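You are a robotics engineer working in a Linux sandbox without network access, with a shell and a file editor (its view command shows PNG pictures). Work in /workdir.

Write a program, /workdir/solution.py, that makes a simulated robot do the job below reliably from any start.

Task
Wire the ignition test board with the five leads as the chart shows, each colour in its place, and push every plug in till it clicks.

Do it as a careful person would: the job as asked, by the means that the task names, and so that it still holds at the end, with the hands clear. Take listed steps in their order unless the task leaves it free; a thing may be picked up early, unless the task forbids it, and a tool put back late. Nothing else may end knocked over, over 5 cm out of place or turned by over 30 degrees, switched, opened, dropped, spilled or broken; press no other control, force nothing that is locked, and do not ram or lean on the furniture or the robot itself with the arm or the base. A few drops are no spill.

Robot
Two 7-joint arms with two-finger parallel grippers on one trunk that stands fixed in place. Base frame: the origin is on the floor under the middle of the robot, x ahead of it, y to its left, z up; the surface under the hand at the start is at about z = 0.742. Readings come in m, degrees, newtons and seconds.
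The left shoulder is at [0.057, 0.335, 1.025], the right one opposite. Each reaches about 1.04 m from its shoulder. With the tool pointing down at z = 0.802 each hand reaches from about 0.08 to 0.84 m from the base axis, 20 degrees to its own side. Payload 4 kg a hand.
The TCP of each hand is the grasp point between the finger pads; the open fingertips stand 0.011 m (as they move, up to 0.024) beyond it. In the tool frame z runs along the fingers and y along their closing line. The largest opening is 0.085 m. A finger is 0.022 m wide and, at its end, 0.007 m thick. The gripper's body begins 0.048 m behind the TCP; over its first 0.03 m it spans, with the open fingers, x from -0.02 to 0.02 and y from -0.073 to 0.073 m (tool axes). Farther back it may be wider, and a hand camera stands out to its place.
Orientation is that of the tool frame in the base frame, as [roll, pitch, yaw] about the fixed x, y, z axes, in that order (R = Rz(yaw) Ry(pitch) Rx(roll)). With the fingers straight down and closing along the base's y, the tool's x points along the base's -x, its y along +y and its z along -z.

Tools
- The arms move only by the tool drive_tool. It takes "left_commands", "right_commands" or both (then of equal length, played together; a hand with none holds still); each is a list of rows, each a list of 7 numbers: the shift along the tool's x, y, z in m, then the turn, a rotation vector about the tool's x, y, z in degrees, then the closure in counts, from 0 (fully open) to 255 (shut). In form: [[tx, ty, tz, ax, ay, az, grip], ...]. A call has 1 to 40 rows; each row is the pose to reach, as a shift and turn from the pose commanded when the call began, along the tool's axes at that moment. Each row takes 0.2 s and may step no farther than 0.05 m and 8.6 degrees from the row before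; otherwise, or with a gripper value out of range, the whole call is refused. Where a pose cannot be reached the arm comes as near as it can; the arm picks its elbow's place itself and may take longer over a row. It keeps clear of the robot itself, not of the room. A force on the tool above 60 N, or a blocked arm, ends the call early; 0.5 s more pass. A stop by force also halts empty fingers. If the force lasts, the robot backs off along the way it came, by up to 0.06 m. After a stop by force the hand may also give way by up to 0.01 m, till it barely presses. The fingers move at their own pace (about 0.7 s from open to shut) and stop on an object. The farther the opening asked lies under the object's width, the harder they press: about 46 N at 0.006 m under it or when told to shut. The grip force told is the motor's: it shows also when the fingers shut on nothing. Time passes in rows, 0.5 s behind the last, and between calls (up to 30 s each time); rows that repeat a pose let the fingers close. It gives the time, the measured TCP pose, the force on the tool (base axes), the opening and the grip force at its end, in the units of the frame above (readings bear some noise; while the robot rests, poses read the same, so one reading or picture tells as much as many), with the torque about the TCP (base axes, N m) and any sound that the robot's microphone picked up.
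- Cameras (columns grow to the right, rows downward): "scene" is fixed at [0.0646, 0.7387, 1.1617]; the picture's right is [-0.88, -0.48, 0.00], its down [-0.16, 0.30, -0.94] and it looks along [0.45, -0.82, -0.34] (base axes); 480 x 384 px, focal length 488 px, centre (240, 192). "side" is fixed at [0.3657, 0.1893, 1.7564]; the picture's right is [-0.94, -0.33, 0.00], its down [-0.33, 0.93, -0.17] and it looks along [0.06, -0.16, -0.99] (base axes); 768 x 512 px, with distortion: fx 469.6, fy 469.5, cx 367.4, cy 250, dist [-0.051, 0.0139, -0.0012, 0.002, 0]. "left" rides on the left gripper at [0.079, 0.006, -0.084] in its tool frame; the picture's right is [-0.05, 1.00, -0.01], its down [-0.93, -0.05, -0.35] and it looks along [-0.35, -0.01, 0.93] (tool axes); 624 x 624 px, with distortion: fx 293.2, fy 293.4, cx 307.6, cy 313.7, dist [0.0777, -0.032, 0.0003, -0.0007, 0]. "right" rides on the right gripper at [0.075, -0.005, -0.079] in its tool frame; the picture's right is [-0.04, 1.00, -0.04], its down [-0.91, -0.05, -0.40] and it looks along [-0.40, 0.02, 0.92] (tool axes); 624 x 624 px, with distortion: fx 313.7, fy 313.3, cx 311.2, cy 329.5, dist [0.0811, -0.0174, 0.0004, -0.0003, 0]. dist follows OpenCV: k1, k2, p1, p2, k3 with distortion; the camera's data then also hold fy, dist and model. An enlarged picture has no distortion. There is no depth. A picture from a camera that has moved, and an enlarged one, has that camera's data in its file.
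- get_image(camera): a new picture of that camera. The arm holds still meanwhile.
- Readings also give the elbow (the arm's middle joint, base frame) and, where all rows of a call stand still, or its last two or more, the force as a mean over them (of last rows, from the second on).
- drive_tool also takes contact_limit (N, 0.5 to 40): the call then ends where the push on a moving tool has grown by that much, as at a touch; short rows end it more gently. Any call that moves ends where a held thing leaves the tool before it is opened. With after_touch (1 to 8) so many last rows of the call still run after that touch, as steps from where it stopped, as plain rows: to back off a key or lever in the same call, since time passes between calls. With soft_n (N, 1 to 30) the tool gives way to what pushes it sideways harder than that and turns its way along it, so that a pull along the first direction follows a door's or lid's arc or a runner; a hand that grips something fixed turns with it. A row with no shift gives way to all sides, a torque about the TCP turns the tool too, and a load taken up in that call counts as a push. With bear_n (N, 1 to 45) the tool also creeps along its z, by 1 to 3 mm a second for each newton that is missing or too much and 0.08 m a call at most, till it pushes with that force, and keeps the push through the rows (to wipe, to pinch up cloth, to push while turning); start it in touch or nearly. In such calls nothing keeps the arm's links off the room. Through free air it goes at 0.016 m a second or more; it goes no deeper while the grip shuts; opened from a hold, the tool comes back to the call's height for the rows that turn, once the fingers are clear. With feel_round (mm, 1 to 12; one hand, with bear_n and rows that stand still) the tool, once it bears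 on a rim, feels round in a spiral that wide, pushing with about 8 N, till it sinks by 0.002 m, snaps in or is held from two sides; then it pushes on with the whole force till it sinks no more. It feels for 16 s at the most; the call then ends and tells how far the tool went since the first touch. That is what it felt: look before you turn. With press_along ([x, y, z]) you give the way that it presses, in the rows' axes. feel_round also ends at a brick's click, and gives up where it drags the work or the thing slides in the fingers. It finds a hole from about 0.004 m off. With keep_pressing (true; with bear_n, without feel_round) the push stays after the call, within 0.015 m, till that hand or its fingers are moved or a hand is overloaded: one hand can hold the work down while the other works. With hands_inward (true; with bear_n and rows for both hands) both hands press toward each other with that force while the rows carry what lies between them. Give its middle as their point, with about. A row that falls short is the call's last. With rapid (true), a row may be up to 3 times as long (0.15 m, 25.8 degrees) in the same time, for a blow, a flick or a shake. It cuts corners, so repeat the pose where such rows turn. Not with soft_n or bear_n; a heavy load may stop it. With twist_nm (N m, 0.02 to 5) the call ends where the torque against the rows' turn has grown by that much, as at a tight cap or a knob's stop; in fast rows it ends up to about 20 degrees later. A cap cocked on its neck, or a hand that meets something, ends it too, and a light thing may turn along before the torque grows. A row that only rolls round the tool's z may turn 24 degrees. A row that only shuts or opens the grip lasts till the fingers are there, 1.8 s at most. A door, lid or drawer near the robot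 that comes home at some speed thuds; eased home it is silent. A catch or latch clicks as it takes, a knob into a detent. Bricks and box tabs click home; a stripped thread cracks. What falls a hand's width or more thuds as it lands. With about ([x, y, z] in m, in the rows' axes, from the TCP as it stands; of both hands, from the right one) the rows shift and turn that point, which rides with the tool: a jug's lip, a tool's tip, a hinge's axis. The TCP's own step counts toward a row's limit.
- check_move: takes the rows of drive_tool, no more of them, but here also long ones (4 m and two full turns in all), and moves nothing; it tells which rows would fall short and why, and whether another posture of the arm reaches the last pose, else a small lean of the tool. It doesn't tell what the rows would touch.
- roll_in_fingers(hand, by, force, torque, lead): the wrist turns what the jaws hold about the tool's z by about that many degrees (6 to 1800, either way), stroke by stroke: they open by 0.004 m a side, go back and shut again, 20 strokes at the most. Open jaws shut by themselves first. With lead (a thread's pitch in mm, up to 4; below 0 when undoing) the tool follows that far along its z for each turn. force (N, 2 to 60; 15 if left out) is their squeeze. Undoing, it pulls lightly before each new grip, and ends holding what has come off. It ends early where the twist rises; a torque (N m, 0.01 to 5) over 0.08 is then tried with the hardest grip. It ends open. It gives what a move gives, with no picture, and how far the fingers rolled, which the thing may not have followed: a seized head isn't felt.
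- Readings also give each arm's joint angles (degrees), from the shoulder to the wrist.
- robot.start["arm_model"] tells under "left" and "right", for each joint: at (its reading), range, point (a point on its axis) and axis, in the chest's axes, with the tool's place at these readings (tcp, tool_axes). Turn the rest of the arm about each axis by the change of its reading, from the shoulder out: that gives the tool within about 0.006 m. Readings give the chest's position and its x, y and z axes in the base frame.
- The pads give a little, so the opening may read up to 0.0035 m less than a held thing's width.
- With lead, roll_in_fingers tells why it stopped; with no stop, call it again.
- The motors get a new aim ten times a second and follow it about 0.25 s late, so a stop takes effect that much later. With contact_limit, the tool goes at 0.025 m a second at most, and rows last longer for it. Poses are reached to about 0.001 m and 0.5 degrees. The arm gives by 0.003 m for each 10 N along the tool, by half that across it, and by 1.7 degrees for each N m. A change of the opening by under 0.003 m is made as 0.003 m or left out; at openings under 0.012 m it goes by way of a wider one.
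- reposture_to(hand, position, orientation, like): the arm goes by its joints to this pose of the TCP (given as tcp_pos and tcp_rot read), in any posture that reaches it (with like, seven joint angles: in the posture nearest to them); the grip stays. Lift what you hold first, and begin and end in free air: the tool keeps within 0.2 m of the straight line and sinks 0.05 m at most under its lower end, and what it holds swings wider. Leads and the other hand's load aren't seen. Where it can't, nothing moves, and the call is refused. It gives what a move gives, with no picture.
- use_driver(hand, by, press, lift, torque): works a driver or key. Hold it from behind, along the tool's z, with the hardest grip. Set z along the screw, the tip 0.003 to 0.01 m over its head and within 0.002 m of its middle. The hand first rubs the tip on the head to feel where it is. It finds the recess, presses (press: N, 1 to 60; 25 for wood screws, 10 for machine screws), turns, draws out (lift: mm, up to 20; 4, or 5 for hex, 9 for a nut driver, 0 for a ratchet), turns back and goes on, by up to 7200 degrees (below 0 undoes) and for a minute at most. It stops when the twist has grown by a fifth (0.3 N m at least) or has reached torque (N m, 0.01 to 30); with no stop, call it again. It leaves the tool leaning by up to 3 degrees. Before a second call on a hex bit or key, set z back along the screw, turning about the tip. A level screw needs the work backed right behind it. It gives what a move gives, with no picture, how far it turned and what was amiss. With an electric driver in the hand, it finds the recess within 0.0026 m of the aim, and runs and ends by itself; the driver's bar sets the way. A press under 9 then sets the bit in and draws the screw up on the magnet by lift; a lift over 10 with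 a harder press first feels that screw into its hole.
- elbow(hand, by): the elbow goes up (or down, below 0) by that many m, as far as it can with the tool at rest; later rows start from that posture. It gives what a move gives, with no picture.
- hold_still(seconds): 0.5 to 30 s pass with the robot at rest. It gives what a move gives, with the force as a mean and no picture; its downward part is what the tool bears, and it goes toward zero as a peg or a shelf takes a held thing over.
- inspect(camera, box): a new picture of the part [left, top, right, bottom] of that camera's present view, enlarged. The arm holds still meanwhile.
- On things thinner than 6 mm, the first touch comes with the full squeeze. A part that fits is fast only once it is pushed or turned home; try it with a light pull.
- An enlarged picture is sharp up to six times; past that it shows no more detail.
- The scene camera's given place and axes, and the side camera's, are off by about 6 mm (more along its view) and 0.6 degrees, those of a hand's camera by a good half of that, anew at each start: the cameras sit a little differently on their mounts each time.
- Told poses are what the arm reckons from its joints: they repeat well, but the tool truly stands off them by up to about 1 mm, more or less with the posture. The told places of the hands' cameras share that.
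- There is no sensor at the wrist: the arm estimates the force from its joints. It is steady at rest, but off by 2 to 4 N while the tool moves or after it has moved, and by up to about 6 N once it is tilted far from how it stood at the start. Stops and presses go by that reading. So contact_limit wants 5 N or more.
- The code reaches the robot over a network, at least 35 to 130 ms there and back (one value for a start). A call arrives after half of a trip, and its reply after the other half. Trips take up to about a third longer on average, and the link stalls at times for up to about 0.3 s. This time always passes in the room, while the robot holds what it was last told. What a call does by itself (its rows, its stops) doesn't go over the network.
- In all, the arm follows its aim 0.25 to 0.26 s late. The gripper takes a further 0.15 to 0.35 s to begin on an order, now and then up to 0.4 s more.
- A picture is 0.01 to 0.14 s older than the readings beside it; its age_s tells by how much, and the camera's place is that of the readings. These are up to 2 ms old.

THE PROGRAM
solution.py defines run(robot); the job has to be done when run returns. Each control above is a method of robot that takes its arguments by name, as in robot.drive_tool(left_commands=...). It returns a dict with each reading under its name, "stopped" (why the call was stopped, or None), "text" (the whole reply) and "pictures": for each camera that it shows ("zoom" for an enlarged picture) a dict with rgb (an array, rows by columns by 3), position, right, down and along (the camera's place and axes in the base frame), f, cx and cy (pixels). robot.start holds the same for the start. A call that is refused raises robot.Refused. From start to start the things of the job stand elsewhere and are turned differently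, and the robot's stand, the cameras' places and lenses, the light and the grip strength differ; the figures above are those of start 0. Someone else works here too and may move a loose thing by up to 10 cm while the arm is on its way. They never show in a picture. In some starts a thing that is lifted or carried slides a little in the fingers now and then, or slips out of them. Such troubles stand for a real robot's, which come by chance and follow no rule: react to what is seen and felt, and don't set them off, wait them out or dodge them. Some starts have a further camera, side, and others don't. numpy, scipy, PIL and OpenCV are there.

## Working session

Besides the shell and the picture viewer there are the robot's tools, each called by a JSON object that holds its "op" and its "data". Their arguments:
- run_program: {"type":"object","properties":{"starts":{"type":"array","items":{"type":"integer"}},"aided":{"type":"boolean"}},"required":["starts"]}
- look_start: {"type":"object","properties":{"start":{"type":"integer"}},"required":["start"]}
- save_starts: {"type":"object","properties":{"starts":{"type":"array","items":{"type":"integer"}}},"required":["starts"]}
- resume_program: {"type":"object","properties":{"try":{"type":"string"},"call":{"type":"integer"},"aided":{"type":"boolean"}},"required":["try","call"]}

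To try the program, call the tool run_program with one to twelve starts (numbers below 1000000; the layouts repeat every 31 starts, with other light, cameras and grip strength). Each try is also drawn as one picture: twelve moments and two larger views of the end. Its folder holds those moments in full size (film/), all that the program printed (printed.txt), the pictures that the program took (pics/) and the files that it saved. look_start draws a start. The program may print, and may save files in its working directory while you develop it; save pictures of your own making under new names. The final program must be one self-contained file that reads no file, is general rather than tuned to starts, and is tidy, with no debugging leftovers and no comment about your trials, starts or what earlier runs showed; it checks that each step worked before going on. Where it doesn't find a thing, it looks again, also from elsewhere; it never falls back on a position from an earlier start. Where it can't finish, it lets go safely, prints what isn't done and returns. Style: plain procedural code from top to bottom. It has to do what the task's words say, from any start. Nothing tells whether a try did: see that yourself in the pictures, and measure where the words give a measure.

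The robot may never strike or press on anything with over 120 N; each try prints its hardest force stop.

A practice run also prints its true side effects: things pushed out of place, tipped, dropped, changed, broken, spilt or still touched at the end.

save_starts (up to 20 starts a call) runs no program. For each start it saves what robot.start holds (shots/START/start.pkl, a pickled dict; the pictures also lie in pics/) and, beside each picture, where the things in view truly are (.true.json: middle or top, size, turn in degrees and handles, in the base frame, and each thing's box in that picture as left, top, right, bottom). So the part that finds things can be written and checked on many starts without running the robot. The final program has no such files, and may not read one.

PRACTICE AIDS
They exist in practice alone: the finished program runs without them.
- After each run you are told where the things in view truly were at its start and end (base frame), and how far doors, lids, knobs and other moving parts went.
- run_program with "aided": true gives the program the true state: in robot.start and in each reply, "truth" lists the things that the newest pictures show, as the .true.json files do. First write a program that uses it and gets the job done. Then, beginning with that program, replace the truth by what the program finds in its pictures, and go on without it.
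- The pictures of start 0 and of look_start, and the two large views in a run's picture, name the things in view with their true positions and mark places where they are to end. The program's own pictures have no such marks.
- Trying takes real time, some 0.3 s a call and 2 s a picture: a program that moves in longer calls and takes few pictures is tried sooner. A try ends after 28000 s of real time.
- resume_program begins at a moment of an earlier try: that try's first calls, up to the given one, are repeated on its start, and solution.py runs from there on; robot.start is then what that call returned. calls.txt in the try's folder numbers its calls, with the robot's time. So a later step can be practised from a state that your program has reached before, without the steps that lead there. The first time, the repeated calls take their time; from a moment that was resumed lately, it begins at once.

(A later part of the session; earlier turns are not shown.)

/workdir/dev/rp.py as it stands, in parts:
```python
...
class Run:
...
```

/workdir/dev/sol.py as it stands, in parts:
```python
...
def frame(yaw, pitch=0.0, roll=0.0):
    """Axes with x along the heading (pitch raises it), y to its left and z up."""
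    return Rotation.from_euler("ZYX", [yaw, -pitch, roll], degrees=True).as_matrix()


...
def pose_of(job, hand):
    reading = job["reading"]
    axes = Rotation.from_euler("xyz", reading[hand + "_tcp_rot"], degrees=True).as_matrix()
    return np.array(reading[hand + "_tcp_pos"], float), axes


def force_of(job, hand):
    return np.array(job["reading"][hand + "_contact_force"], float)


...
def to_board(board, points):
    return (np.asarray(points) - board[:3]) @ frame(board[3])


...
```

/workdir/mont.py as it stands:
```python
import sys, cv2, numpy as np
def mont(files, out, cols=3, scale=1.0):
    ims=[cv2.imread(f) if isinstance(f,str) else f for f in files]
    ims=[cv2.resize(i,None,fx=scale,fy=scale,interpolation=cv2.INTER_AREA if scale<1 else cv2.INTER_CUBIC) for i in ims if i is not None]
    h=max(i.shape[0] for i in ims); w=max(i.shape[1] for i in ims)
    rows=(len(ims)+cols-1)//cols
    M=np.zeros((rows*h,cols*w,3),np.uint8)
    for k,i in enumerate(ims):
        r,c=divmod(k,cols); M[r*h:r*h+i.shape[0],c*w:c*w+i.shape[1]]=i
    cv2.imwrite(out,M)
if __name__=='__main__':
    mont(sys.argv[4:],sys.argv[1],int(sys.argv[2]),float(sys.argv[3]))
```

```bash
cd /workdir && cat src/60_insert.py src/90_main.py
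```

```text
# ---------------------------------------------------------------- plugging in

def pin_pose(job, held, socket, offset):
    """The hand's pose with the plug square to the board and its pin's end offset from a socket."""
    board = job["board"]
    axes = tool_axes(board[3], lean_of(held))
    return socket_points(board)[socket] + frame(board[3]) @ offset - axes @ held["pin"], axes


def sits_well(job, held):
    """Whether the plug can go home as it is held, before the fingers meet the board."""
    corner = np.array([-PAD_HALF, 0, FINGERTIP])
    free = (held["pin"] - corner) @ held["axes"][:, 0] - PIN_LENGTH * job["board"][4]
    return 2 < lean_of(held) < 33 and free > 0 and held["middle"][2] < FINGERTIP + 0.002


def look_at_held(job, hand, held):
    tcp, axes = pose_of(job, hand)
    return look_at(job, hand, tcp + axes @ (held["middle"] + held["pin"]) / 2, 0.039)


def locate_socket(job, hand, held, socket):
    """Bring the pin before a socket, placing the board by what this hand sees. Gives the last picture."""
    camera_side = job["camera"][hand]["mount"][0][1] + job["correction"][hand][0]
    board = np.r_[job["board"][:2], job["table"], job["board"][3:]]
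    sightings = []
    for offset, near in (([-0.04, 0.02, 0.11], False), ([-0.035, 0.38 * camera_side, 0.01], True),
                         ([-0.012, 0.3 * camera_side, 0], True)):
        caution = {"contact_limit": 6} if near and not sightings else {}
        move(job, hand, [pin_pose(job, held, socket, offset)], 0.015, **caution)
        view = look_at_held(job, hand, held) if near else look_at(job, hand, socket_points(board)[socket], 0.11)
        sightings += [seen for seen in match_holes(view, job["board"], 0.004 if sightings else 0.008)
                      if seen[2] not in job["seated"]]
        if sightings:
            job["board"] = fit_board(board, sightings, np.array([0.005, 0.005, 0.0008, 0.5, 0]))
        elif near:
            return None
    log('socket', [int(k) for _, _, k in sightings], (job['board'] - board) * [1000, 1000, 1000, 1, 0], np.abs(hole_errors(job['board'], sightings)).max())  #DEV
    return view if any(seen[2] == socket for seen in sightings) else None


def holding_poses(job, hand, socket):
    """Poses in which this hand's shut fingers stand on the bare top of the case, near a socket first."""
    board = job["board"]
    case = BOARD_BOXES[0] * board[4]
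    pusher = cKDTree(hand_at(insertion_pose(job, socket, 9)))
    for apart in (0.115, 0.135, 0.16, 0.20):
        left = SOCKETS[socket] * board[4] + apart * SIDES[hand]
        for tilt, into in itertools.product((14, 22, 30, 38, 46), (0.04, 0.032, 0.026, 0.021)):
            spot = from_board(board, [into, left, case[1, 2]])
            inward = max(30, SIDES[hand] * (board[3] - yaw_of(spot - job["shoulder"][hand])))
            axes = tool_axes(board[3] - inward * SIDES[hand], tilt)
            point = spot - FINGERTIP * axes[:, 2] + PAD_HALF * np.sin(np.radians(tilt)) * UP
            if (case[0, 1] + 0.01 < left < case[1, 1] - 0.01
                    and stretch(job, hand, (point + 0.03 * UP, axes)) < WRIST_REACH - 0.02
                    and board_clearance(job, hand_at((point, axes), 0), BOARD_BOXES[1:]) > 0.004
                    and pusher.query(hand_at((point, axes), 0))[0].min() > 0.003):
                yield point, axes
                break


def touch_board(job, hand, socket):
    """Set this hand's shut fingers on the board, beside a socket. True if they felt its top."""
    job["grip"][hand] = 255
    for point, axes in holding_poses(job, hand, socket):
        if travel(job, hand, (point + 0.03 * UP, axes)):
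            stopped = not drive(job, hand, [(point - 0.008 * UP, axes)], 0.003, contact_limit=6)
            log('touched', stopped, (pose_of(job, hand)[0] - point) * 1000)  #DEV
            if pose_of(job, hand)[0][2] < point[2] + 0.005:
                return stopped
    return False


def hold_board(job, hand):
    """The hand that touches the board keeps pressing it down and toward the robot."""
    for rows in (6, 4, 2):
        way = -heading(job["board"][3], HOLD_SLOPE) @ job["aim"][hand][1]
        if drive(job, hand, [job["aim"][hand]] * rows, bear_n=45, keep_pressing=True, press_along=way.tolist()):
            break
    log('holding', force_of(job, hand) @ frame(job['board'][3]))  #DEV


def release_board(job, hand):
    """Take back the pressing, by as much as the arm has given way, and lift the fingers off."""
    point, axes = job["aim"][hand]
    point = point + min(np.linalg.norm(force_of(job, hand)) / 1000, 0.038) * heading(job["board"][3], HOLD_SLOPE)
    drive(job, hand, [(point, axes), (point + 0.028 * UP, axes)], 0.008)
    job["aim"][hand] = pose_of(job, hand)


def pin_depth(job, hand, pin, socket):
    tcp, axes = pose_of(job, hand)
    return (tcp + axes @ pin - socket_points(job["board"])[socket]) @ heading(job["board"][3])


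def clicked(job):
    return "snap" in job["heard"] or "click" in job["heard"]


def ease_off(job, hand, force):
    """Lessen the push on the plug to about this force."""
    inward = heading(job["board"][3])
    point, axes = job["aim"][hand]
    excess = (point - pose_of(job, hand)[0]) @ inward - force / ARM_STIFFNESS
    if excess > 0.001:
        drive(job, hand, [(point - excess * inward, axes)], 0.004)


def feel_for_hole(job, hand, pin, idle):
    """Feel round on the socket's rim till the pin sinks in, then set the plug square and free of strain."""
    ease_off(job, hand, 4)
    square = job["aim"][hand][1]
    drive(job, hand, [job["aim"][hand]] * 6, bear_n=9, feel_round=4,
          press_along=(heading(job["board"][3]) @ square).tolist())
    tcp, axes = pose_of(job, hand)
    job["aim"][hand] = tcp + (idle - force_of(job, hand)) / ARM_STIFFNESS, axes
    drive(job, hand, [(tcp + (axes - square) @ pin, square)])


def push(job, hand, pin, socket, idle):
    """Push on stroke by stroke, rocking a tight plug a little, till it clicks or goes no farther."""
    inward, across, _ = frame(job["board"][3]).T
    for _ in range(16):
        force, depth, home = (idle - force_of(job, hand)) @ inward, pin_depth(job, hand, pin, socket), clicked(job)
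        log('push %.1f' % (depth * 1000), np.round((force_of(job, hand) - idle) @ frame(job['board'][3]), 1))  #DEV
        if force > (18 if home else 46 if depth > PAST_RIM else 24) or depth > PIN_LENGTH + 0.003:
            return
        point, axes = job["aim"][hand]
        stroke = []
        for pitch in (0, 1.5, 3, 1.5, 0, -1.5, 0.25) if force > 19 else (0.25,):
            turned = Rotation.from_rotvec(-pitch * across, degrees=True).as_matrix() @ axes
            stroke.append((point + (axes - turned) @ pin + 0.0027 * inward + 0.0003 * UP, turned))
        if not drive(job, hand, stroke, 0.0015) or home:
            return


def push_home(job, hand, pin, socket, helped):
    """Push the pin into the socket before it; if helped, the other hand holds the board. True if it clicked."""
    helper, inward = OTHER[hand], heading(job["board"][3])
    job["heard"] = ""
    outside = pin_depth(job, hand, pin, socket) < 0
    if outside:
        trim(job, hand, socket_points(job["board"])[socket] - 0.003 * inward, pin, 0.0005)
    idle = force_of(job, hand)
    point, axes = job["aim"][hand]
    drive(job, hand, [(point + 0.011 * inward, axes)], 0.0015, contact_limit=10)
    log('entered', pin_depth(job, hand, pin, socket), force_of(job, hand) - idle)  #DEV
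    if helped:
        hold_board(job, helper)
    for least in (0.0025, PAST_RIM):
        if outside and pin_depth(job, hand, pin, socket) < least:
            feel_for_hole(job, hand, pin, idle)
            log('felt', pin_depth(job, hand, pin, socket))  #DEV
        push(job, hand, pin, socket, idle)
        if clicked(job) or pin_depth(job, hand, pin, socket) > PAST_RIM:
            break
    if helped:
        ease_off(job, hand, 7)
        release_board(job, helper)
    ease_off(job, hand, 1)
    rest(job, helper)
    job["board_in_doubt"] |= pin_depth(job, hand, pin, socket) > PIN_LENGTH + 0.003
    return clicked(job)


def shows_socket(job, view, socket):
    return any(seen[2] == socket for seen in match_holes(view, job["board"], 0.002))


def has_slid(job, hand, view, held):
    """Whether the plug sits otherwise in the fingers than it did."""
    seen = fit_held(job, label_colours(job, view), held, with_pin=False)
    tcp, axes = view["tool"]
    pins = tcp + [held["pin"], seen["pin"]] @ axes.T
    slid = np.linalg.norm(np.diff(project(view, pins), axis=0)) / pixels_per_metre(view, pins[0])
    log('slid', slid, seen['support'], lean_of(seen))  #DEV
    return slid > 0.0012 or not holds_body(job, hand)


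def plug_in(job, hand, held, socket, other_end):
    """Take the held plug to a socket and push it in, or else lay it down. The hand ends empty."""
    standoff = [-0.085, 0, 0.035]
    goal = pin_pose(job, held, socket, standoff)
    far_socket = sum(job["chart"][COLOURS[held["colour"]]]) - socket
    arrived = (other_end is None and lay_out(job, hand, held["colour"], goal, far_socket)
               or carry(job, hand, goal, other_end))
    for _ in range(3):
        seen = arrived and not job["board_in_doubt"] and held_plug(job, hand, held)
        if not seen or not sits_well(job, seen):
            break
        held = seen
        before = locate_socket(job, hand, held, socket)
        if before is None:
            job["board_in_doubt"] = True
            break
        helped = touch_board(job, OTHER[hand], socket)
        view = look_at_held(job, hand, held)
        job["board_in_doubt"] = shows_socket(job, before, socket) and not shows_socket(job, view, socket)
        log('helped', helped, shows_socket(job, before, socket), shows_socket(job, view, socket))  #DEV
        if not job["board_in_doubt"] and not has_slid(job, hand, view, held):
            move(job, hand, [pin_pose(job, held, socket, [-0.003, 0, 0])])
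            home = push_home(job, hand, held["pin"], socket, helped)
            look_at(job, hand, socket_points(job["board"])[socket], 0.03)  #DEV
            point, axes = job["aim"][hand]
            way_out = [(point - 0.025 * heading(job["board"][3]), axes)]
            if (home or pin_depth(job, hand, held["pin"], socket) > PAST_RIM
                    or not drive(job, hand, way_out, 0.003, contact_limit=8)):
                let_go(job, hand)
                job["seated"][socket] = held["colour"]
                if home:
                    job["home"].add(socket)
                return
        rest(job, OTHER[hand])
        arrived = move(job, hand, [pin_pose(job, held, socket, standoff)], 0.015)
    if job["reading"][hand + "_width"] > 0.001:
        lay_down(job, hand, pin_pose(job, held, socket, standoff)[0], [hand], other_end, tilt=laying_tilt(held))
    else:
        let_go(job, hand)


def press_in(job, socket, middle):
    """Push again on a plug that stands out of its socket, holding its body or, in turn, its tail."""
    board, hand = job["board"], pusher_for(job, socket)
    inward = heading(board[3])
    job["presses"][socket] += 1
    back = 0.004 if job["presses"][socket] % 2 else BODY_HALF * board[4] + PAD_HALF + 0.002
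    rest(job, OTHER[hand])
    for tilt in (5, 14, 24):
        grip = {"tip": middle - back * inward - 0.007 * UP, "axes": tool_axes(board[3], tilt), "opening": 0.022}
        if hover(job, hand, grip):
            if (close_on(job, hand, grip) or 0) > 0.003:
                tcp, axes = pose_of(job, hand)
                pin = (middle + (BODY_HALF + PIN_LENGTH) * board[4] * inward - tcp) @ axes
                if push_home(job, hand, pin, socket, touch_board(job, OTHER[hand], socket)):
                    job["home"].add(socket)
            let_go(job, hand)
            return


def seated_plug(job, hand, socket):
    """The middle of the plug in a socket as this hand's camera sees it, or None."""
    board = job["board"]
    inward = heading(board[3])
    middle = socket_points(board)[socket] - BODY_HALF * board[4] * inward
    view = label_colours(job, look_at(job, hand, middle, 0.04))

    def doubts(pose):
        return np.r_[(pose[:3] - middle) @ frame(board[3]) / [0.01, 0.003, 0.0003],
                     (pose[3:] - [board[3], 0, 0]) / [2, 1, 20]]

    guesses = [{"colour": job["seated"][socket], "pose": np.r_[middle + depth * inward, board[3], 0, 0]}
               for depth in (0, -0.006, 0.006)]
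    best = max((fit_plug(job, [view], guess, doubts, with_pin=False) for guess in guesses),
               key=lambda fit: fit["support"])
    log('seat', socket, (best['pose'][:3] - middle) @ frame(board[3]) * 1000, best['pose'][3:], best['support'])  #DEV
    return best["pose"][:3] if best["support"] > 0.3 else None


def check_seats(job):
    """Look at each plug in the board, and press on those that stand out of the row."""
    board = job["board"]
    middles = {}
    for hand, side in SIDES.items():
        rest(job, OTHER[hand])
        job["grip"][hand] = 0
        pose = from_board(board, [-0.06, 0.02 + 0.135 * side, 0.18]), tool_axes(board[3], 8)
        travel(job, hand, within_reach(job, hand, pose))
        for socket in job["seated"]:
            if (SOCKETS[socket] - 0.02) * side > 0:
                middles[socket] = seated_plug(job, hand, socket)
    gaps = {socket: -to_board(board, middle)[0] - BODY_HALF * board[4]
            for socket, middle in middles.items() if middle is not None}
    job["seated"] = {socket: job["seated"][socket] for socket in gaps}

    def misses(line):
        return np.r_[[gaps[socket] - np.polyval(line, SOCKETS[socket]) for socket in job["home"] & set(gaps)],
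                     line / [20, 4]] / 0.001

    row = least_squares(misses, [0, 0], loss="soft_l1").x
    job["home"] = {socket for socket, gap in gaps.items()
                   if gap - np.polyval(row, SOCKETS[socket]) < (0.0035 if socket in job["home"] else 0.002)
                   and (socket in job["home"] or job["presses"][socket])}
    for socket in unlatched(job):
        press_in(job, socket, middles[socket])


def unlatched(job):
    """The sockets whose plugs are in, but still want pressing."""
    return [socket for socket in job["seated"] if socket not in job["home"] and job["presses"][socket] < 4]


# ---------------------------------------------------------------- the job

def begin(robot):
    start = robot.start
    job = {"robot": robot, "reading": start, "heard": "", "aim": {}, "camera": {}, "shoulder": {},
           "grip": {hand: 0 for hand in SIDES}, "correction": {hand: np.zeros(6) for hand in SIDES},
           "tip_offset": {hand: 0.0 for hand in SIDES}, "wood": np.array([120.0, 100.0, 70.0]),
           "seated": {}, "home": set(), "presses": [0] * len(SOCKETS), "setbacks": [], "board_in_doubt": False}
    for hand in SIDES:
        tcp, axes = job["aim"][hand] = pose_of(job, hand)
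        view = job["camera"][hand] = look(job, hand)
        view["mount"] = (view["told"][0] - tcp) @ axes, view["told"][1] @ axes
        job["shoulder"][hand] = np.add(start["chest position"], start["arm_model"][hand]["point"][1])
    _DBG['job'] = job  #DEV
    return job


def prepare(job):
    """Calibrate the cameras, find the board and read its chart. Gives what went wrong, if anything."""
    for hand in SIDES:
        reset_posture(job, hand)
    for hand in SIDES:
        for yaw in (30, -30, 0):
            if calibrate(job, hand):
                break
            travel(job, hand, (rest_pose(hand)[0], tool_axes(yaw, -15)))
    if not find_board(job):
        return "the board's sockets were not found"
    job["chart"] = read_chart(job)
    if job["chart"] is None:
        return "the chart could not be read"
    overview(job)
    for hand in SIDES:
        feel_table(job, hand)
    return None


def free_sockets(job, colour):
    return [socket for socket in job["chart"][COLOURS[colour]] if socket not in job["seated"]]


def note_setback(job, plug, kind):
    log('setback', kind)  #DEV
    job["setbacks"].append((plug["colour"], plug["pose"][:2], kind))


def setbacks(job, plug, kind):
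    """How often this has gone wrong with a plug where it now lies."""
    return sum(colour == plug["colour"] and what == kind and np.linalg.norm(place - plug["pose"][:2]) < 0.009
               for colour, place, what in job["setbacks"])


def loose_plugs(job, colour):
    plugs = [plug for plug in job["scene"]["plugs"] if plug["colour"] == colour
             and not is_seated(job, plug) and setbacks(job, plug, "unseen") < 2]
    plugs.sort(key=lambda plug: 0.4 * setbacks(job, plug, "unseen") - plug["score"])
    return plugs[:len(free_sockets(job, colour))]


def seated_end(job, colour):
    """The plug of this lead that is in the board already, or None."""
    board = job["board"]
    middles = socket_points(board) - BODY_HALF * board[4] * heading(board[3])
    return next(({"colour": colour, "pose": np.r_[middles[socket], board[3], 0, 0]}
                 for socket, seated in job["seated"].items() if seated == colour), None)


def best_move(job, colour):
    """The easiest way to take a plug of this lead to one of its sockets: (cost, plug, socket, hand)."""
    moves = []
    for plug in loose_plugs(job, colour):
        for socket in free_sockets(job, colour):
            for hand in SIDES:
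                grip = plan_grip(job, hand, plug, job["scene"]["beads"], socket, 0)
                cost = 0 if grip else 9
                grip = grip or plan_grip(job, hand, plug, job["scene"]["beads"], None, 0)
                cost += min(grip["cost"], 4 + grip["cost"] / 30) if grip else 9
                cost += 4 * setbacks(job, plug, "blocked") + 2 * setbacks(job, plug, "missed")
                cost += 12 * np.linalg.norm(plug["pose"][:3] - socket_points(job["board"])[socket])
                cost += 3 * np.linalg.norm(plug["pose"][:3] - job["shoulder"][hand])
                cost += 3 * stretch(job, hand, insertion_pose(job, socket, 9)) - 4 * SOCKETS[socket] * SIDES[hand]
                moves.append((cost, plug, socket, hand))
    return min(moves, key=lambda move: move[0], default=(40, None, None, None))


def burial(job, colour):
    """How badly this lead, once plugged in, would lie over the loose plugs of the others."""
    board = job["board"]
    ends = SOCKETS[job["chart"][COLOURS[colour]]] * board[4]
    cost = 0
    for other in set(range(len(COLOURS))) - {colour}:
        for plug in loose_plugs(job, other):
            into, left, _ = to_board(board, plug["pose"][:3])
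            if into > -0.2 and ends.min() - 0.02 < left < ends.max() + 0.02:
                cost += 1.5 + 8 * abs(ends.mean() - SOCKETS[job["chart"][COLOURS[other]]].mean() * board[4])
    return cost


def work_on(job, colour):
    """One go at a lead: seat a plug of it, or make one easier to grip."""
    _, plug, socket, hand = best_move(job, colour)
    seated = seated_end(job, colour)
    other_end = seated["pose"][:3] if seated else None
    if plug is None:
        if seated:
            draw_clear(job, seated, free_sockets(job, colour)[0], other_end, from_far_end=True)
        return
    log('TAKE', COLOURS[colour], to_board(job['board'], plug['pose'][:3]), plug['pose'][3], socket, hand)  #DEV
    seen = measure_plug(job, hand, plug)
    log('truth', [(t['centre'], t['yaw'] + 90, t['tilt']) for t in truth() if t['name'] == COLOURS[colour] + ' plug'])  #DEV
    if seen is None:
        note_setback(job, plug, "unseen")
        return
    pin = from_plug(seen["pose"], [BODY_HALF + PIN_LENGTH / 2, 0, 0])
    for own in free_sockets(job, colour):
        if np.linalg.norm(pin - socket_points(job["board"])[own]) < 0.012:
            job["seated"][own] = colour
            return
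    for target in (socket, None):
        grip = plan_grip(job, hand, seen, job["scene"]["beads"], target)
        log('grip', target, grip and {a: round(float(b), 4) for a, b in grip.items() if a not in ('axes', 'tip')})  #DEV
        if grip and grip["blocked"] < 3 + 8 * max(setbacks(job, plug, "blocked") - 1, 0) \
                and setbacks(job, plug, "missed") % 3 < 2:
            held = pick_up(job, hand, seen, grip)
            if held is None:
                note_setback(job, plug, "missed")
            elif target is not None:
                plug_in(job, hand, held, socket, other_end)
            elif seated:
                lay_down(job, hand, seen["pose"][:3], {hand, pusher_for(job, socket)}, other_end, tilt=laying_tilt(held))
            else:
                spread_out(job, hand, colour, socket, tilt=laying_tilt(held))
            return
    note_setback(job, plug, "missed" if setbacks(job, plug, "missed") % 3 == 2 else "blocked")
    if best_move(job, colour)[1] is plug or setbacks(job, plug, "blocked") != 1:
        draw_clear(job, seen, socket, other_end)


def wire(job):
    """Work on the leads, one after the other, till all plugs are seen to be home."""
    goes = np.zeros(len(COLOURS))
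    shifts = [(0, 0), (0, 0), (-0.04, 0.07), (0.04, -0.07)]
    fruitless = most = 0
    for _ in range(60):
        if job["board_in_doubt"]:
            find_board(job)
        if unlatched(job) or len(job["seated"]) == 2 * len(COLOURS):
            check_seats(job)
        if unlatched(job):
            continue
        unfinished = [colour for colour in range(len(COLOURS)) if free_sockets(job, colour)]
        if not unfinished or fruitless > 15:
            return
        overview(job, shifts[fruitless % len(shifts)])
        log('scene', ' '.join('%s%.2f' % (COLOURS[p['colour']][0], p['score']) for p in job['scene']['plugs'] if not is_seated(job, p)))  #DEV
        colour = min(unfinished, key=lambda colour: best_move(job, colour)[0] / 2 + burial(job, colour)
                     + 20 * len(free_sockets(job, colour)) + goes[colour] ** 2)
        work_on(job, colour)
        job["board"][2] = job["table"]
        fruitless, goes[colour] = (0, 0) if len(job["seated"]) > most else (fruitless + 1, goes[colour] + 1)
        most = max(len(job["seated"]), most)


def run(robot):
    job = begin(robot)
    trouble = prepare(job)
    if trouble is None:
        wire(job)
    for hand in sorted(SIDES, key=lambda hand: job["aim"][hand][0][2]):
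        job["grip"][hand] = 0
        rest(job, hand)
    if trouble:
        print(f"Not done: no lead is plugged in, because {trouble}.")
        return
    for colour, sockets in job["chart"].items():
        for socket in set(sockets) - job["home"]:
            print(f"Not done: the {colour} lead is not home in socket {socket + 1} from the left.")
    print(f"{len(job['home'])} of {2 * len(COLOURS)} plugs are home.")
```

```bash
cd /workdir && python3 dev/story.py runs/028_start9 && cat dev/push.py && python3 dev/push.py runs/028_start9 | cut -c1-260
```

```text
== runs/028_start9
71 o(-152,-86,6 y4) 7r out(-110,-8 c0.03) slid1.3 * BOARD
161 o(-34,-86,6 y14) 6r lay(-94,-144 y-1) BOARD
214 o(-126,-138,6 y-16) 6r width 0.0157 missed
239 o(-126,-138,6 y-16) 6r width 0.0157 missed
263 o(-128,-136,6 y-16) 6r missed cord 6.4 lay(-156,-86 y-1)
298 o(-140,-94,6 y-16) 6r width 0.0157 missed
321 r(-124,116,6 y22) 8r blocked
336 r(-124,136,6 y29) 8r blocked
351 o(-138,-94,6 y-16) 6r width 0.0157 missed
374 g(-52,278,10 y14) 5r out(-110,-176 c0.00) *
434 g(-110,-128,21 y-38) 9r STOP@471 the arm was blocked (hand WEAK@472 *
493 r(-130,122,21 y22) 8r blocked cord 2.5 out(-110,-126 c0.00)
531 b(-90,42,6 y-8) 3r out(-110,176 c0.00) *
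588 b(-74,150,6 y67) 1l blocked cord 5.9 lay(-126,136 y-0)
623 b(-126,160,10 y60) 1l BOARD SEATS BOARD SEATS BOARD SEATS BOARD SEATS
905 y(-130,180,16 y-34) 0l blocked BOARD
937 y(-152,156,10 y-38) 0l blocked cord 2.8 out(-100,340 c-0.19)
975 y(-94,204,6 y-8) 0l out(-110,112 c0.00) *
1036 y(-100,116,10 y-91) 2l blocked cord 2.5 lay(-156,172 y-16)
1072 y(-174,146,10 y-61) 2l *
1133 r(-56,-144,6 y-9) 10r out(-110,-126 c0.00) *
1192 r(-106,-120,6 y73) 8r *
1247 o(-110,-76,6 y-2) 6r blocked cord 2.8 lay(-206,-132 y-92)
1282 o(-180,-114,6 y-62) 6r width 0.0157 missed
1307 o(-176,-116,6 y-62) 6r width 0.0157 missed
1333 o(-180,-114,6 y-62) 6r missed cord 6.4 lay(-230,-126 y-17) LIMIT
import sys,re
for d in sys.argv[1:]:
    out='';head=''
    for l in open(d+'/log.txt'):
        m=re.match(r'\[(\d+)\] push (\S+) \[\s*(\S+)\s+(\S+)\s+([-\d.]+)',l)
        if m: out+=' %s:%.0f'%(m[2],-float(m[3])); last=m
        elif 'heard' in l and out: out+=' *'
        elif out and 'stop' in l: out+=' STOP'
        elif out: print(last[1],head,'|',' '.join(out.split()[-6:]),'fz',last[5]); out='';head='  again'
        if 'TAKE' in l: head=l.split()[-2]+l.split()[-1][0]
        if '] holding' in l: head=head.split(' H')[0]+' H'+','.join('%.0f'%float(x) for x in re.findall(r'-?\d+\.?\d*',l)[1:4] )
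131 7r H19,-1,24 | 8.2:17 9.3:20 13.2:17 14.9:19 * 17.8:18 fz 3.
420 5r H22,0,26 | 7.5:15 7.6:21 9.0:23 9.2:27 * 14.0:24 fz 3.1
478 9r H14,1,14 | 7.2:7 7.8:11 8.5:16 8.8:18 * 13.6:15 fz 1.9
572 3r H19,3,30 | 6.1:5 6.9:7 7.8:10 * 11.7:7 fz -0.3
670 1l H20,-1,34 | 8.3:15 8.6:19 10.8:18 12.5:21 15.4:18 18.2:20 fz 2.3
726   again H21,0,34 | 15.2:6 15.2:11 15.2:16 15.4:20 18.5:20 fz 5.5
781   again H22,-2,34 | 14.9:8 14.9:12 14.9:16 15.1:20 17.4:20 20.0:21 fz 5.2
836   again H21,-3,32 | 14.5:6 14.5:11 14.5:16 14.8:20 17.9:20 20.2:19 fz 5.
892   again H19,-4,34 | 14.7:7 14.6:14 14.7:16 14.9:22 17.8:20 21.3:19 fz 3.9
1022 0l H22,-2,28 | 8.6:10 9.1:15 9.7:17 10.1:20 * 14.5:18 fz 3.5
1119 2l H20,-4,31 | 7.5:19 8.1:23 8.7:25 9.1:30 * 15.0:25 fz 6.2
1177 10r H17,0,20 | 7.6:9 8.2:14 8.3:16 8.9:19 * 13.5:16 fz 4.8
1232 8r H19,-1,23 | 7.6:12 8.1:14 8.6:17 9.2:22 * 14.2:17 fz 5.2
```

```bash
cd /workdir && cat dev/rp.py dev/wrap.py dev/lg.sh dev/calls.py t/lim.py dev/resume.py
```

```text
import pickle,glob,os,sys,types,cv2,numpy as np
sys.path.insert(0,'/workdir'); sys.path.insert(0,'/workdir/dev')
import sol as S
from mont import mont
np.set_printoptions(precision=4,suppress=True,linewidth=200)
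class Refused(Exception): pass
class Run:
    def __init__(s,d):
        s.d=d if d.startswith('runs') else 'runs/'+d
        s.start,s.C=pickle.load(open(s.d+'/calls.pkl','rb'))
        f=[x for x in sorted(glob.glob(s.d+'/pics/*.png'),key=lambda x:int(os.path.basename(x).split('_')[0])) if not os.path.basename(x).startswith('000')]
        pc=[i+1 for i,c in enumerate(s.C) if isinstance(c[2],dict) and c[2].get('pictures')]
        s.files=dict(zip(pc,f[len(f)-len(pc):])); s.i=0; s.Refused=Refused
    def reply(s,n):
        r=s.C[n-1][2]
        if isinstance(r,str): raise Refused(r)
        r=dict(r)
        if n in s.files: r['pictures']={k:dict(p,rgb=cv2.imread(s.files[n])[:,:,::-1].copy()) for k,p in r['pictures'].items()}
        return r
    def __getattr__(s,name):
        def call(**kw):
            s.i+=1; assert s.C[s.i-1][0]==name,(s.i,name,s.C[s.i-1][0]); return s.reply(s.i)
        return call
    def reading(s,n):
        for k in range(n,0,-1):
            r=s.C[k-1][2]
            if isinstance(r,dict) and 'left_tcp_pos' in r: return r
        return s.start
    def job(s,n):
        """job state as recorded at call n"""
        s.i=0; job=S.begin(s)
        for k in range(n,0,-1):
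            if len(s.C[k-1])>3: job.update(pickle.loads(s.C[k-1][3])); break
        job['reading']=s.reading(n); s.i=n
        return job
    def view(s,job,n):
        job['reading']=s.reading(n)
        return S.as_view(job,s.C[n-1][1]['camera'],list(s.reply(n)['pictures'].values())[0])
    def truth(s,n): return s.C[n-1][2].get('truth',[])
def show(view,gamma=0.7,k=1):
    im=(255*(view['rgb'][:,:,::-1]/255.)**gamma).astype(np.uint8).copy()
    return im if k==1 else cv2.resize(im,None,fx=k,fy=k,interpolation=cv2.INTER_CUBIC)
def dots(im,px,col=(255,0,255),r=1,k=1):
    for p in np.reshape(px,(-1,2)):
        if abs(p).max()<5000: cv2.circle(im,(int(round((p[0]+.5)*k-.5)),int(round((p[1]+.5)*k-.5))),r,col,-1 if r<3 else 1)
    return im
def text(im,t):
    cv2.putText(im,str(t),(5,28),0,0.9,(0,0,0),4); cv2.putText(im,str(t),(5,28),0,0.9,(255,255,255),2); return im
def plug_over(im,job,view,pose,col=(255,0,255)):
    pts,_,_=S.outline(view,pose,S.plug_parts(job['board'][4])); return dots(im,S.project(view,S.from_plug(pose,pts)),col)
def plane(view,o,a,b,ra,rb,res,grid=0.005):
    A,B=np.meshgrid(np.arange(ra[0],ra[1],res),np.arange(rb[0],rb[1],res))
    uv=S.project(view,np.array(o)+A[...,None]*np.array(a)+B[...,None]*np.array(b)).astype(np.float32)
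    im=cv2.remap(show(view),uv[...,0],uv[...,1],cv2.INTER_CUBIC)
    if grid:
        ov=im.copy()
        for k in range(int(np.ceil(ra[0]/grid)),int(ra[1]/grid)+1):
            x=int(round((k*grid-ra[0])/res)); cv2.line(ov,(x,0),(x,im.shape[0]),(0,0,255) if k==0 else (0,255,255),1); cv2.putText(im,str(round(k*grid*1000)),(x-8,12),0,.4,(255,0,0),1)
        for k in range(int(np.ceil(rb[0]/grid)),int(rb[1]/grid)+1):
            y=int(round((k*grid-rb[0])/res)); cv2.line(ov,(0,y),(im.shape[1],y),(0,0,255) if k==0 else (0,255,255),1); cv2.putText(im,str(round(k*grid*1000)),(0,y+4),0,.4,(255,0,0),1)
        im=cv2.addWeighted(im,.7,ov,.3,0)
    return im
def top(view,board,res=0.0011,z=0.006):
    return plane(view,S.from_board(board,[0,0,z]),-S.heading(board[3]+90),-S.heading(board[3]),(-0.42,0.36),(-0.03,0.36),res,0)
def tops(R,job,n,res=0.0011):
    a,b=[top(R.view(job,k),job['board'],res) for k in (n,n+1)]
    w=a.shape[1]//2; a[:,w:]=b[:,w:]; return text(a,n)
def overviews(R): return [n for n in R.files if n>2 and R.C[n-1][0]=='get_image' and n<len(R.C) and R.C[n][0]=='get_image']


import pickle, time, types, traceback
_LOG = []
_CALLS = []
_DBG = {}
def log(*a):
    with np.printoptions(precision=4, suppress=True, linewidth=200):
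        _LOG.append('[%d] ' % len(_CALLS) + ' '.join('%.4f' % x if isinstance(x, (float, np.floating)) else str(x) for x in a))
def truth():
    for c in reversed(_CALLS):
        if isinstance(c[2], dict) and c[2].get('pictures') and c[2].get('truth'): return c[2]['truth']
    return []
def _strip(r):
    return {k: ({c: {a: b for a, b in p.items() if a != 'rgb'} for c, p in v.items()} if k == 'pictures' else v) for k, v in r.items()}
_run = run
def run(robot):
    def wrapped(name):
        def call(**kw):
            try:
                r = getattr(robot, name)(**kw)
            except robot.Refused as e:
                _CALLS.append((name, kw, 'refused ' + str(e))); log('REFUSED', name, str(e)[:200]); raise
            snap = pickle.dumps({k: v for k, v in _DBG.get('job', {}).items() if k not in ('robot', 'reading', 'camera', 'scene', 'pads')})
            _CALLS.append((name, kw, _strip(r), snap))
            if r.get('stopped'): log('stop', r['stopped'][:110])
            if r.get('heard'): log('heard', r['heard'])
            if name == 'check_move' and 'fall short' in r['text']: log(r['text'][:200])
            return r
        return call
    proxy = types.SimpleNamespace(start=robot.start, Refused=robot.Refused, **{n: wrapped(n) for n in ('drive_tool', 'get_image', 'inspect', 'check_move', 'reposture_to', 'hold_still', 'elbow')})
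    t0 = time.process_time()
    try:
        _run(proxy)
    except Exception:
        log(traceback.format_exc()); raise
    finally:
        log('cpu', time.process_time() - t0)
        if not _DBG.get('replay'):
            open('log.txt', 'w').write('\n'.join(_LOG) + '\n')
            pickle.dump((_strip(robot.start), _CALLS), open('calls.pkl', 'wb'))
#!/bin/bash
# dev/lg.sh RUN from to  (call numbers)
awk -v a=${2:-0} -v b=${3:-99999} '{n=substr($1,2)+0} n>=a && n<=b' /workdir/runs/$1/log.txt | grep -v "] push \|] truth${4:+\\|$4}" | sed "s/array(//g; s/np.float64//g; s/  */ /g; s/stopped in row//; s/the force on the tool changed by as much.*/limit/; s/'//g; s/\(\.[0-9][0-9][0-9]\)[0-9]*/\1/g; s/\([1-9][0-9]*\.[0-9]\)[0-9]*/\1/g" | cut -c1-170
import sys,pickle,numpy as np
from scipy.spatial.transform import Rotation
d=sys.argv[1]; a,b=int(sys.argv[2]),int(sys.argv[3]); mode=sys.argv[4] if len(sys.argv)>4 else 'f'
st,C=pickle.load(open(d+'/calls.pkl','rb'))
for i,(n,kw,r,*_) in enumerate(C,1):
    if not a<=i<=b: continue
    if n in('drive_tool','reposture_to') and isinstance(r,dict):
        for h in ('left','right'):
            if h+'_commands' in kw or kw.get('hand')==h:
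                e=r[h+'_tcp_rot']
                print(i,n[:3],h[0],r[h+'_tcp_pos'],'yaw %.0f tilt %.0f'%((e[2]+360)%360-180,e[1]),np.round(r[h+'_joint angles']).astype(int) if mode=='q' else (r[h+'_contact_force'],r[h+'_width']),'STOP' if r['stopped'] else '',r.get('heard',''))
    elif mode!='q': print(i,n,kw.get('camera',''))


_work = work_on
def work_on(job, colour):
    _DBG['n'] = _DBG.get('n', 0) + 1
    if _DBG['n'] > LIMIT: raise StopIteration
    _work(job, colour)
_wire = wire
def wire(job):
    try: _wire(job)
    except StopIteration: log('LIMIT')
LIMIT = 26
"""dev/resume.py t/x.py RUN:CALL ... : solution = src + embedded job states (picked by time) + test + wrap"""
import sys,pickle,base64,zlib,os
sys.path.insert(0,'dev')
os.system('cat src/*.py dev/wrap.py > dev/sol.py')
from rp import *
states={}
for a in sys.argv[2:]:
    d,n=a.split(':'); R=Run(d); job=R.job(int(n))
    t=job['reading']['time']; key=(t,tuple(job['reading']['left_tcp_pos']),tuple(job['reading']['right_tcp_pos']))
    nxt=pickle.loads(R.C[int(n)][3]); job.update(nxt)
    for k in ('robot','reading'): job.pop(k)
    for v in job['camera'].values(): v['rgb']=np.zeros_like(v['rgb'])
    states[key]=job
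blob=base64.b64encode(zlib.compress(pickle.dumps(states))).decode()
open('/tmp/emb.py','w').write('''

def resumed(robot):
    import pickle,base64,zlib
    states=pickle.loads(zlib.decompress(base64.b64decode(%r)))
    s=robot.start
    key=min(states,key=lambda k:np.abs(np.subtract(k[1]+k[2],s['left_tcp_pos']+s['right_tcp_pos'])).sum())
    job=dict(states[key],robot=robot,reading=s); _DBG['job']=job
    log('resumed',key,s['time'],s['left_tcp_pos'],s['right_tcp_pos'])
    return job
'''%blob+open(sys.argv[1]).read())
os.system('./test.sh /tmp/emb.py')
```

```bash
cd /workdir && cat dev/both.py; python3 dev/both.py runs/028_start9 652 678; echo; python3 dev/both.py runs/028_start9 112 136; dev/lg.sh 028_start9 640 700
```

```text
import sys,pickle,numpy as np
d=sys.argv[1]; a,b=int(sys.argv[2]),int(sys.argv[3])
st,C=pickle.load(open(d+'/calls.pkl','rb'))
for i,(n,kw,r,*_) in enumerate(C,1):
    if not a<=i<=b or n!='drive_tool' or not isinstance(r,dict): continue
    who=''.join(k[0] for k in kw if k.endswith('commands'))
    rows=[v for k,v in kw.items() if k.endswith('commands')][0]
    print(i,who,len(rows),np.round(np.array(rows[-1][:3])*1000,1),{k:v for k,v in kw.items() if not k.endswith('commands') and k!='press_along'} or '','L',r['left_contact_force'],'R',r['right_contact_force'],(r['stopped'] or '')[:60],r.get('heard',''))
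653 r 10 [-164.3  141.4  169.6]  L [2.9, 0.3, -0.7] R [-0.9, -0.4, -2.2]  
654 r 13 [ 9.2 -0.  36.9] {'contact_limit': 6} L [2.7, 0.6, -0.7] R [-1.0, -0.3, 1.3] stopped in row 13 (right hand): the force on the tool change 
656 l 1 [-8.8 -1.4  1.1]  L [2.9, -0.3, -0.2] R [-0.6, -0.2, 0.6]  
657 l 1 [ 0.6 -0.3  0.4]  L [2.9, -0.1, 0.8] R [-0.5, -0.2, 0.4]  
658 l 1 [ 0.3  0.5 -0.2]  L [2.7, -0.1, 0.7] R [-0.4, -0.2, 0.5]  
659 l 1 [ 0.3  0.3 -0.2]  L [1.7, -1.0, -0.3] R [-0.5, -0.1, 0.5]  
660 l 8 [-10.9   0.    1.7] {'contact_limit': 10} L [-4.0, 0.3, 1.1] R [-0.5, -0.2, 0.5]  
661 r 6 [0. 0. 0.] {'bear_n': 45, 'keep_pressing': True} L [-3.7, 0.0, 0.7] R [20.0, -0.6, 34.5]  
662 l 2 [-2.6  0.   0.2]  L [-8.4, 1.7, 2.5] R [21.1, -1.7, 38.9]  
663 l 2 [-2.6  0.   0.3]  L [-10.0, 2.0, 2.2] R [21.1, -1.6, 38.7]  
664 l 2 [-2.6  0.   0.3]  L [-13.5, 3.5, 3.4] R [21.2, -1.8, 38.6]  
665 l 2 [-2.6  0.   0.3]  L [-12.9, 2.7, 0.9] R [21.1, -1.7, 38.6]  
666 l 2 [-2.6  0.   0.3]  L [-17.4, 4.3, 1.9] R [21.1, -1.7, 38.5]  
667 l 8 [-2.6  0.   0.3]  L [-16.6, 4.4, -0.2] R [19.6, -1.8, 40.0]  
668 l 2 [-2.6 -0.   0.3]  L [-19.5, 6.2, 2.1] R [18.8, -2.4, 40.3]  
669 l 8 [-2.6  0.   0.3]  L [-16.7, 4.7, 1.5] R [16.7, -3.2, 42.3]  
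670 l 2 [-2.6  0.   0.3]  L [-18.4, 5.6, 2.0] R [16.0, -2.5, 42.0]  
671 l 3 [ 8.5  0.  -1.6]  L [-5.6, 1.8, -1.4] R [15.4, -2.4, 42.8]  
672 r 9 [-34.5 -12.1 -50.2]  L [-3.9, 1.2, -2.0] R [0.4, -0.7, -1.4]  
673 l 1 [ 2.5  0.  -0.5]  L [-0.2, -1.5, -5.0] R [0.3, -0.7, -1.4]  
675 r 10 [ 163.7  -40.  -219.4]  L [-0.7, -1.4, -5.7] R [-0.3, -0.6, -0.1]  
677 l 2 [0. 0. 0.]  L [1.0, 1.2, 0.1] R [-0.3, -0.6, -0.1]  
678 l 4 [  0.  -0. -60.]  L [0.9, 1.6, -0.2] R [0.1, 0.1, -0.7]  

112 r 2 [-21.3   0.3  13.3]  L [1.4, 0.4, -1.0] R [-0.9, -0.9, -1.9]  
115 l 19 [-180.2 -556.5  169.2]  L [1.3, 0.2, -0.8] R [-0.4, -0.8, -1.0]  
116 l 13 [ 9.2 -0.  36.9] {'contact_limit': 6} L [1.1, 0.7, 1.1] R [-1.1, -1.3, -1.0] stopped in row 13 (left hand): the force on the tool changed 
118 r 1 [-8.9  1.   1.5]  L [1.5, 0.2, 0.3] R [-1.9, -1.2, 0.6]  
119 r 1 [0.5 0.1 0.1]  L [1.3, 0.2, 0.4] R [-2.4, -1.1, -0.1]  
120 r 1 [0.2 0.2 0.5]  L [1.5, 0.1, 0.3] R [-1.0, -0.1, -0.1]  
121 r 1 [-0.   0.1 -0.6]  L [1.5, 0.2, 0.3] R [-0.4, -0.3, -1.7]  
122 r 8 [-10.9   0.    1.6] {'contact_limit': 10} L [1.5, 0.1, 0.4] R [-7.4, 0.8, -2.4]  
123 l 6 [0. 0. 0.] {'bear_n': 45, 'keep_pressing': True} L [19.2, -2.0, 24.3] R [-7.4, 0.3, -2.2]  
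124 r 2 [-2.6  0.   0.2]  L [21.8, -0.9, 33.9] R [-9.6, -1.4, 0.2]  
125 r 2 [-2.6 -0.   0.2]  L [20.8, 1.5, 37.8] R [-8.7, -0.2, -1.7]  
126 r 2 [-2.6 -0.   0.3]  L [22.6, 0.1, 37.1] R [-12.6, 0.2, -0.9]  
127 r 2 [-2.6 -0.   0.3]  L [22.5, 0.3, 37.5] R [-17.4, 0.9, -1.2]  
128 r 2 [-2.6  0.   0.3]  L [21.8, 1.2, 37.8] R [-20.1, -1.5, 1.2]  
129 r 8 [-2.6  0.   0.3]  L [18.7, 3.6, 37.7] R [-17.4, 0.3, -0.2]  
130 r 2 [-2.6  0.   0.3]  L [18.3, 3.8, 38.1] R [-19.7, -1.8, -1.5]  
131 r 8 [-2.6  0.   0.3]  L [17.7, 3.9, 38.1] R [-18.5, -0.7, 1.3]  snap
132 r 2 [ 6.6  0.  -1.2]  L [17.4, 4.4, 38.4] R [-8.8, -0.6, -4.2]  
133 l 9 [-32.7  14.9 -50.7]  L [2.2, 0.0, -0.7] R [-8.8, -0.6, -3.6]  
134 r 1 [ 3.2  0.  -0.6]  L [2.3, 0.0, -0.8] R [-4.1, -1.5, -6.1]  
136 l 19 [ 433.1  315.  -292.5]  L [2.6, 1.0, -0.4] R [-3.0, -2.8, -7.2]  
[640] down [ 0.231 0.082 -0.154] [-0.3 1. -0.9]
[641] width 0.011
[645] held [-5.7 0.532 19.1] lean 8.6 was [-5.6 -0. 18.9] 9.0 support 0.875
[651] socket [0, 1, 2, 1, 1] [-1.3 -0.268 -0.039 0.482 0. ] 0.255
[654] stop  13 (right hand): limit
[654] touched True [ 1.1 -0.485 0.074]
[655] helped True True True
[655] slid 0.000 0.826 8.0
[660] entered 0.003 [-5.7 1.3 1.4]
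[661] holding [19.9 -0.645 34.5 ]
[694] board [ 0.578 -0.250 0.735 -2.6 0.925] err 0.189 13
[699] seat 3 [-0.740 0.517 0.057] [-2.7 0.819 -6.8] 0.963
[700] seat 1 [-5.4 -0.155 -0.115] [-1.8 0.401 1.5] 0.962
```

```bash
cd /workdir && cat src/*.py dev/wrap.py > dev/sol.py && cat > v/h.py <<'E'
import sys; sys.path.insert(0,'dev')
from rp import *
R=Run(sys.argv[1]); a,b=int(sys.argv[2]),int(sys.argv[3])
job=R.job(a); B=job['board']; F=S.frame(B[3]); print(B)
for n in range(a,b+1):
    c=R.C[n-1]; r=c[2]
    if c[0]=='drive_tool':
        job['reading']=r; s=''
        for h in S.SIDES:
            p,ax=S.pose_of(job,h); tip=p+S.FINGERTIP*ax[:,2]
            s+=' %s tip %s F %s'%(h[0],np.round(S.to_board(B,tip)*1000,1),np.round(S.force_of(job,h)@F))
        print(n,s,r.get('heard',''))
    elif isinstance(r,dict) and r.get('truth'):
        print(n,[(np.round(S.to_board(B,t['centre'])*1000,1),t['yaw'],t.get('tilt')) for t in r['truth'] if 'board' in t['name']])
E
python3 v/h.py 028_start9 652 680; python3 v/h.py 028_start9 112 138
```

```text
[ 0.5772 -0.2517  0.7354  0.1315  0.9259]
652 [(array([55.8, 23.6, 73.6]), -90.0, 0)]
653  l tip [-41.8 177.1  22.2] F [ 3.  0. -1.] r tip [ 32.9 -24.6  94.7] F [-1. -0. -2.] 
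654  l tip [-41.8 177.1  22.2] F [ 3.  1. -1.] r tip [ 33.2 -24.6  63.9] F [-1. -0.  1.] 
655 [(array([55.8, 23.6, 73.6]), -90.0, 0)]
656  l tip [-33.1 175.9  22.6] F [ 3. -0. -0.] r tip [ 33.4 -24.6  63.9] F [-1. -0.  1.] 
657  l tip [-33.4 175.   21.7] F [ 3. -0.  1.] r tip [ 33.4 -24.6  63.9] F [-1. -0.  0.] 
658  l tip [-33.4 175.2  21.7] F [ 3. -0.  1.] r tip [ 33.4 -24.6  63.9] F [-0. -0.  0.] 
659  l tip [-33.9 176.6  23. ] F [ 2. -1. -0.] r tip [ 33.4 -24.6  63.9] F [-1. -0.  0.] 
660  l tip [-27.  176.1  21.6] F [-4.  0.  1.] r tip [ 33.3 -24.6  63.9] F [-1. -0.  0.] 
661  l tip [-26.9 176.2  21.6] F [-4.  0.  1.] r tip [ 31.7 -24.7  64.5] F [20. -1. 34.] 
662  l tip [-26.2 175.9  21.7] F [-8.  2.  2.] r tip [ 31.7 -24.8  64.5] F [21. -2. 39.] 
663  l tip [-25.7 176.   21.5] F [-10.   2.   2.] r tip [ 31.7 -24.7  64.5] F [21. -2. 39.] 
664  l tip [-24.9 175.8  21.7] F [-13.   4.   3.] r tip [ 31.7 -24.7  64.5] F [21. -2. 39.] 
665  l tip [-22.6 175.9  21.5] F [-13.   3.   1.] r tip [ 31.7 -24.7  64.5] F [21. -2. 39.] 
666  l tip [-22.3 176.   21.3] F [-17.   4.   2.] r tip [ 31.6 -24.7  64.5] F [21. -2. 38.] 
667  l tip [-20.  175.9  21.5] F [-17.   4.  -0.] r tip [ 30.1 -25.   64.5] F [20. -2. 40.] 
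668  l tip [-18.3 175.9  21.1] F [-19.   6.   2.] r tip [ 29.3 -25.   64.4] F [19. -2. 40.] 
669  l tip [-15.3 176.1  21.1] F [-17.   5.   2.] r tip [ 28.3 -25.1  64.6] F [17. -3. 42.] 
670  l tip [-12.5 176.1  21.1] F [-18.   6.   2.] r tip [ 28.1 -25.1  64.6] F [16. -3. 42.] 
671  l tip [-12.4 176.1  20.9] F [-6.  2. -1.] r tip [ 28.1 -25.1  64.6] F [15. -2. 43.] 
672  l tip [-11.4 176.1  20.6] F [-4.  1. -2.] r tip [ 32.3 -25.2  90.8] F [ 0. -1. -1.] 
673  l tip [-11.4 176.1  20.6] F [-0. -1. -5.] r tip [ 32.3 -25.2  90.3] F [ 0. -1. -1.] 
674 [(array([57.8, 20.6, 73.6]), -93.0, 0)]
675  l tip [-11.4 176.1  20.6] F [-1. -1. -6.] r tip [-137.2 -168.2  262.3] F [-0. -1. -0.] 
676 [(array([57.8, 20.6, 73.6]), -93.0, 0)]
677  l tip [-11.6 176.1  20.9] F [1. 1. 0.] r tip [-137.4 -168.3  262.3] F [-0. -1. -0.] 
678  l tip [-21.9 176.1  82.8] F [ 1.  2. -0.] r tip [-137.4 -168.3  262.3] F [ 0.  0. -1.] 
679 [(array([57.8, 20.6, 73.6]), -93.0, 0)]
680  l tip [-114.    75.4  137.1] F [ 2.  0. -1.] r tip [-137.3 -168.2  262.3] F [-2.  0. -1.] 
[ 0.5777 -0.2497  0.7359 -3.5056  0.9259]
112  l tip [-179.2  658.4  263.1] F [ 1.  0. -1.] r tip [-39.7 -89.8  26.1] F [-1. -1. -2.] 
113 [(array([54.9, 23.1, 73.1]), -94.0, 0)]
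114 [(array([54.9, 23.1, 73.1]), -94.0, 0)]
115  l tip [ 40.4 111.7  92.6] F [ 1.  0. -1.] r tip [-39.9 -89.3  26.6] F [-0. -1. -1.] 
116  l tip [ 40.5 111.9  62.5] F [1. 1. 1.] r tip [-39.9 -89.4  26.6] F [-1. -1. -1.] 
117 [(array([54.9, 23.1, 73.1]), -94.0, 0)]
118  l tip [ 40.5 111.6  62.6] F [1. 0. 0.] r tip [-30.8 -88.3  26.3] F [-2. -1.  1.] 
119  l tip [ 40.5 111.6  62.6] F [1. 0. 0.] r tip [-31.2 -88.4  26.7] F [-2. -1. -0.] 
120  l tip [ 40.5 111.6  62.6] F [1. 0. 0.] r tip [-31.3 -88.3  25.3] F [-1. -0. -0.] 
121  l tip [ 40.5 111.6  62.6] F [1. 0. 0.] r tip [-31.3 -88.1  26.4] F [-0. -0. -2.] 
122  l tip [ 40.4 111.6  62.6] F [1. 0. 0.] r tip [-24.  -88.   25.5] F [-7.  0. -2.] 
123  l tip [ 36.6 111.9  63.2] F [19. -1. 24.] r tip [-23.9 -88.3  25.5] F [-7. -0. -2.] 
124  l tip [ 33.8 112.   63.3] F [22.  0. 34.] r tip [-23.4 -88.4  25.4] F [-9. -2.  0.] 
125  l tip [ 32.4 112.   63.3] F [21.  3. 38.] r tip [-21.3 -88.8  25.3] F [-9. -1. -2.] 
126  l tip [ 32.3 111.9  63.3] F [23.  1. 37.] r tip [-20.8 -88.7  25.2] F [-13.  -1.  -1.] 
127  l tip [ 32.3 112.   63.4] F [22.  2. 37.] r tip [-20.1 -88.7  25. ] F [-17.  -0.  -1.] 
128  l tip [ 31.9 112.   63.4] F [22.  3. 38.] r tip [-19.  -88.8  25.4] F [-20.  -3.   1.] 
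129  l tip [ 30.1 112.2  63.4] F [18.  5. 38.] r tip [-15.2 -89.   25.3] F [-17.  -1.  -0.] 
130  l tip [ 29.8 112.1  63.4] F [18.  5. 38.] r tip [-13.4 -89.3  25. ] F [-20.  -3.  -1.] 
131  l tip [ 29.4 112.   63.2] F [17.  5. 38.] r tip [-10.5 -89.3  25. ] F [-18.  -2.   1.] snap
132  l tip [ 29.4 112.   63.2] F [17.  5. 38.] r tip [-10.4 -89.3  24.8] F [-9. -1. -4.] 
133  l tip [ 31.8 111.5  81.3] F [ 2.  0. -1.] r tip [-10.1 -89.4  24.8] F [-9. -1. -4.] 
134  l tip [ 32.  111.7  80.6] F [ 2.  0. -1.] r tip [-10.  -89.5  24.7] F [-4. -2. -6.] 
135 [(array([54.9, 24.1, 73.1]), -91.0, 0)]
136  l tip [-179.1  659.9  260.2] F [ 3.  1. -0.] r tip [-10.1 -89.4  24.8] F [-3. -3. -7.] 
137 [(array([54.9, 24.1, 73.1]), -91.0, 0)]
138  l tip [-179.3  660.   260.2] F [ 2.  1. -0.] r tip [-10.1 -89.4  24.9] F [-2.  0. -1.] 
```

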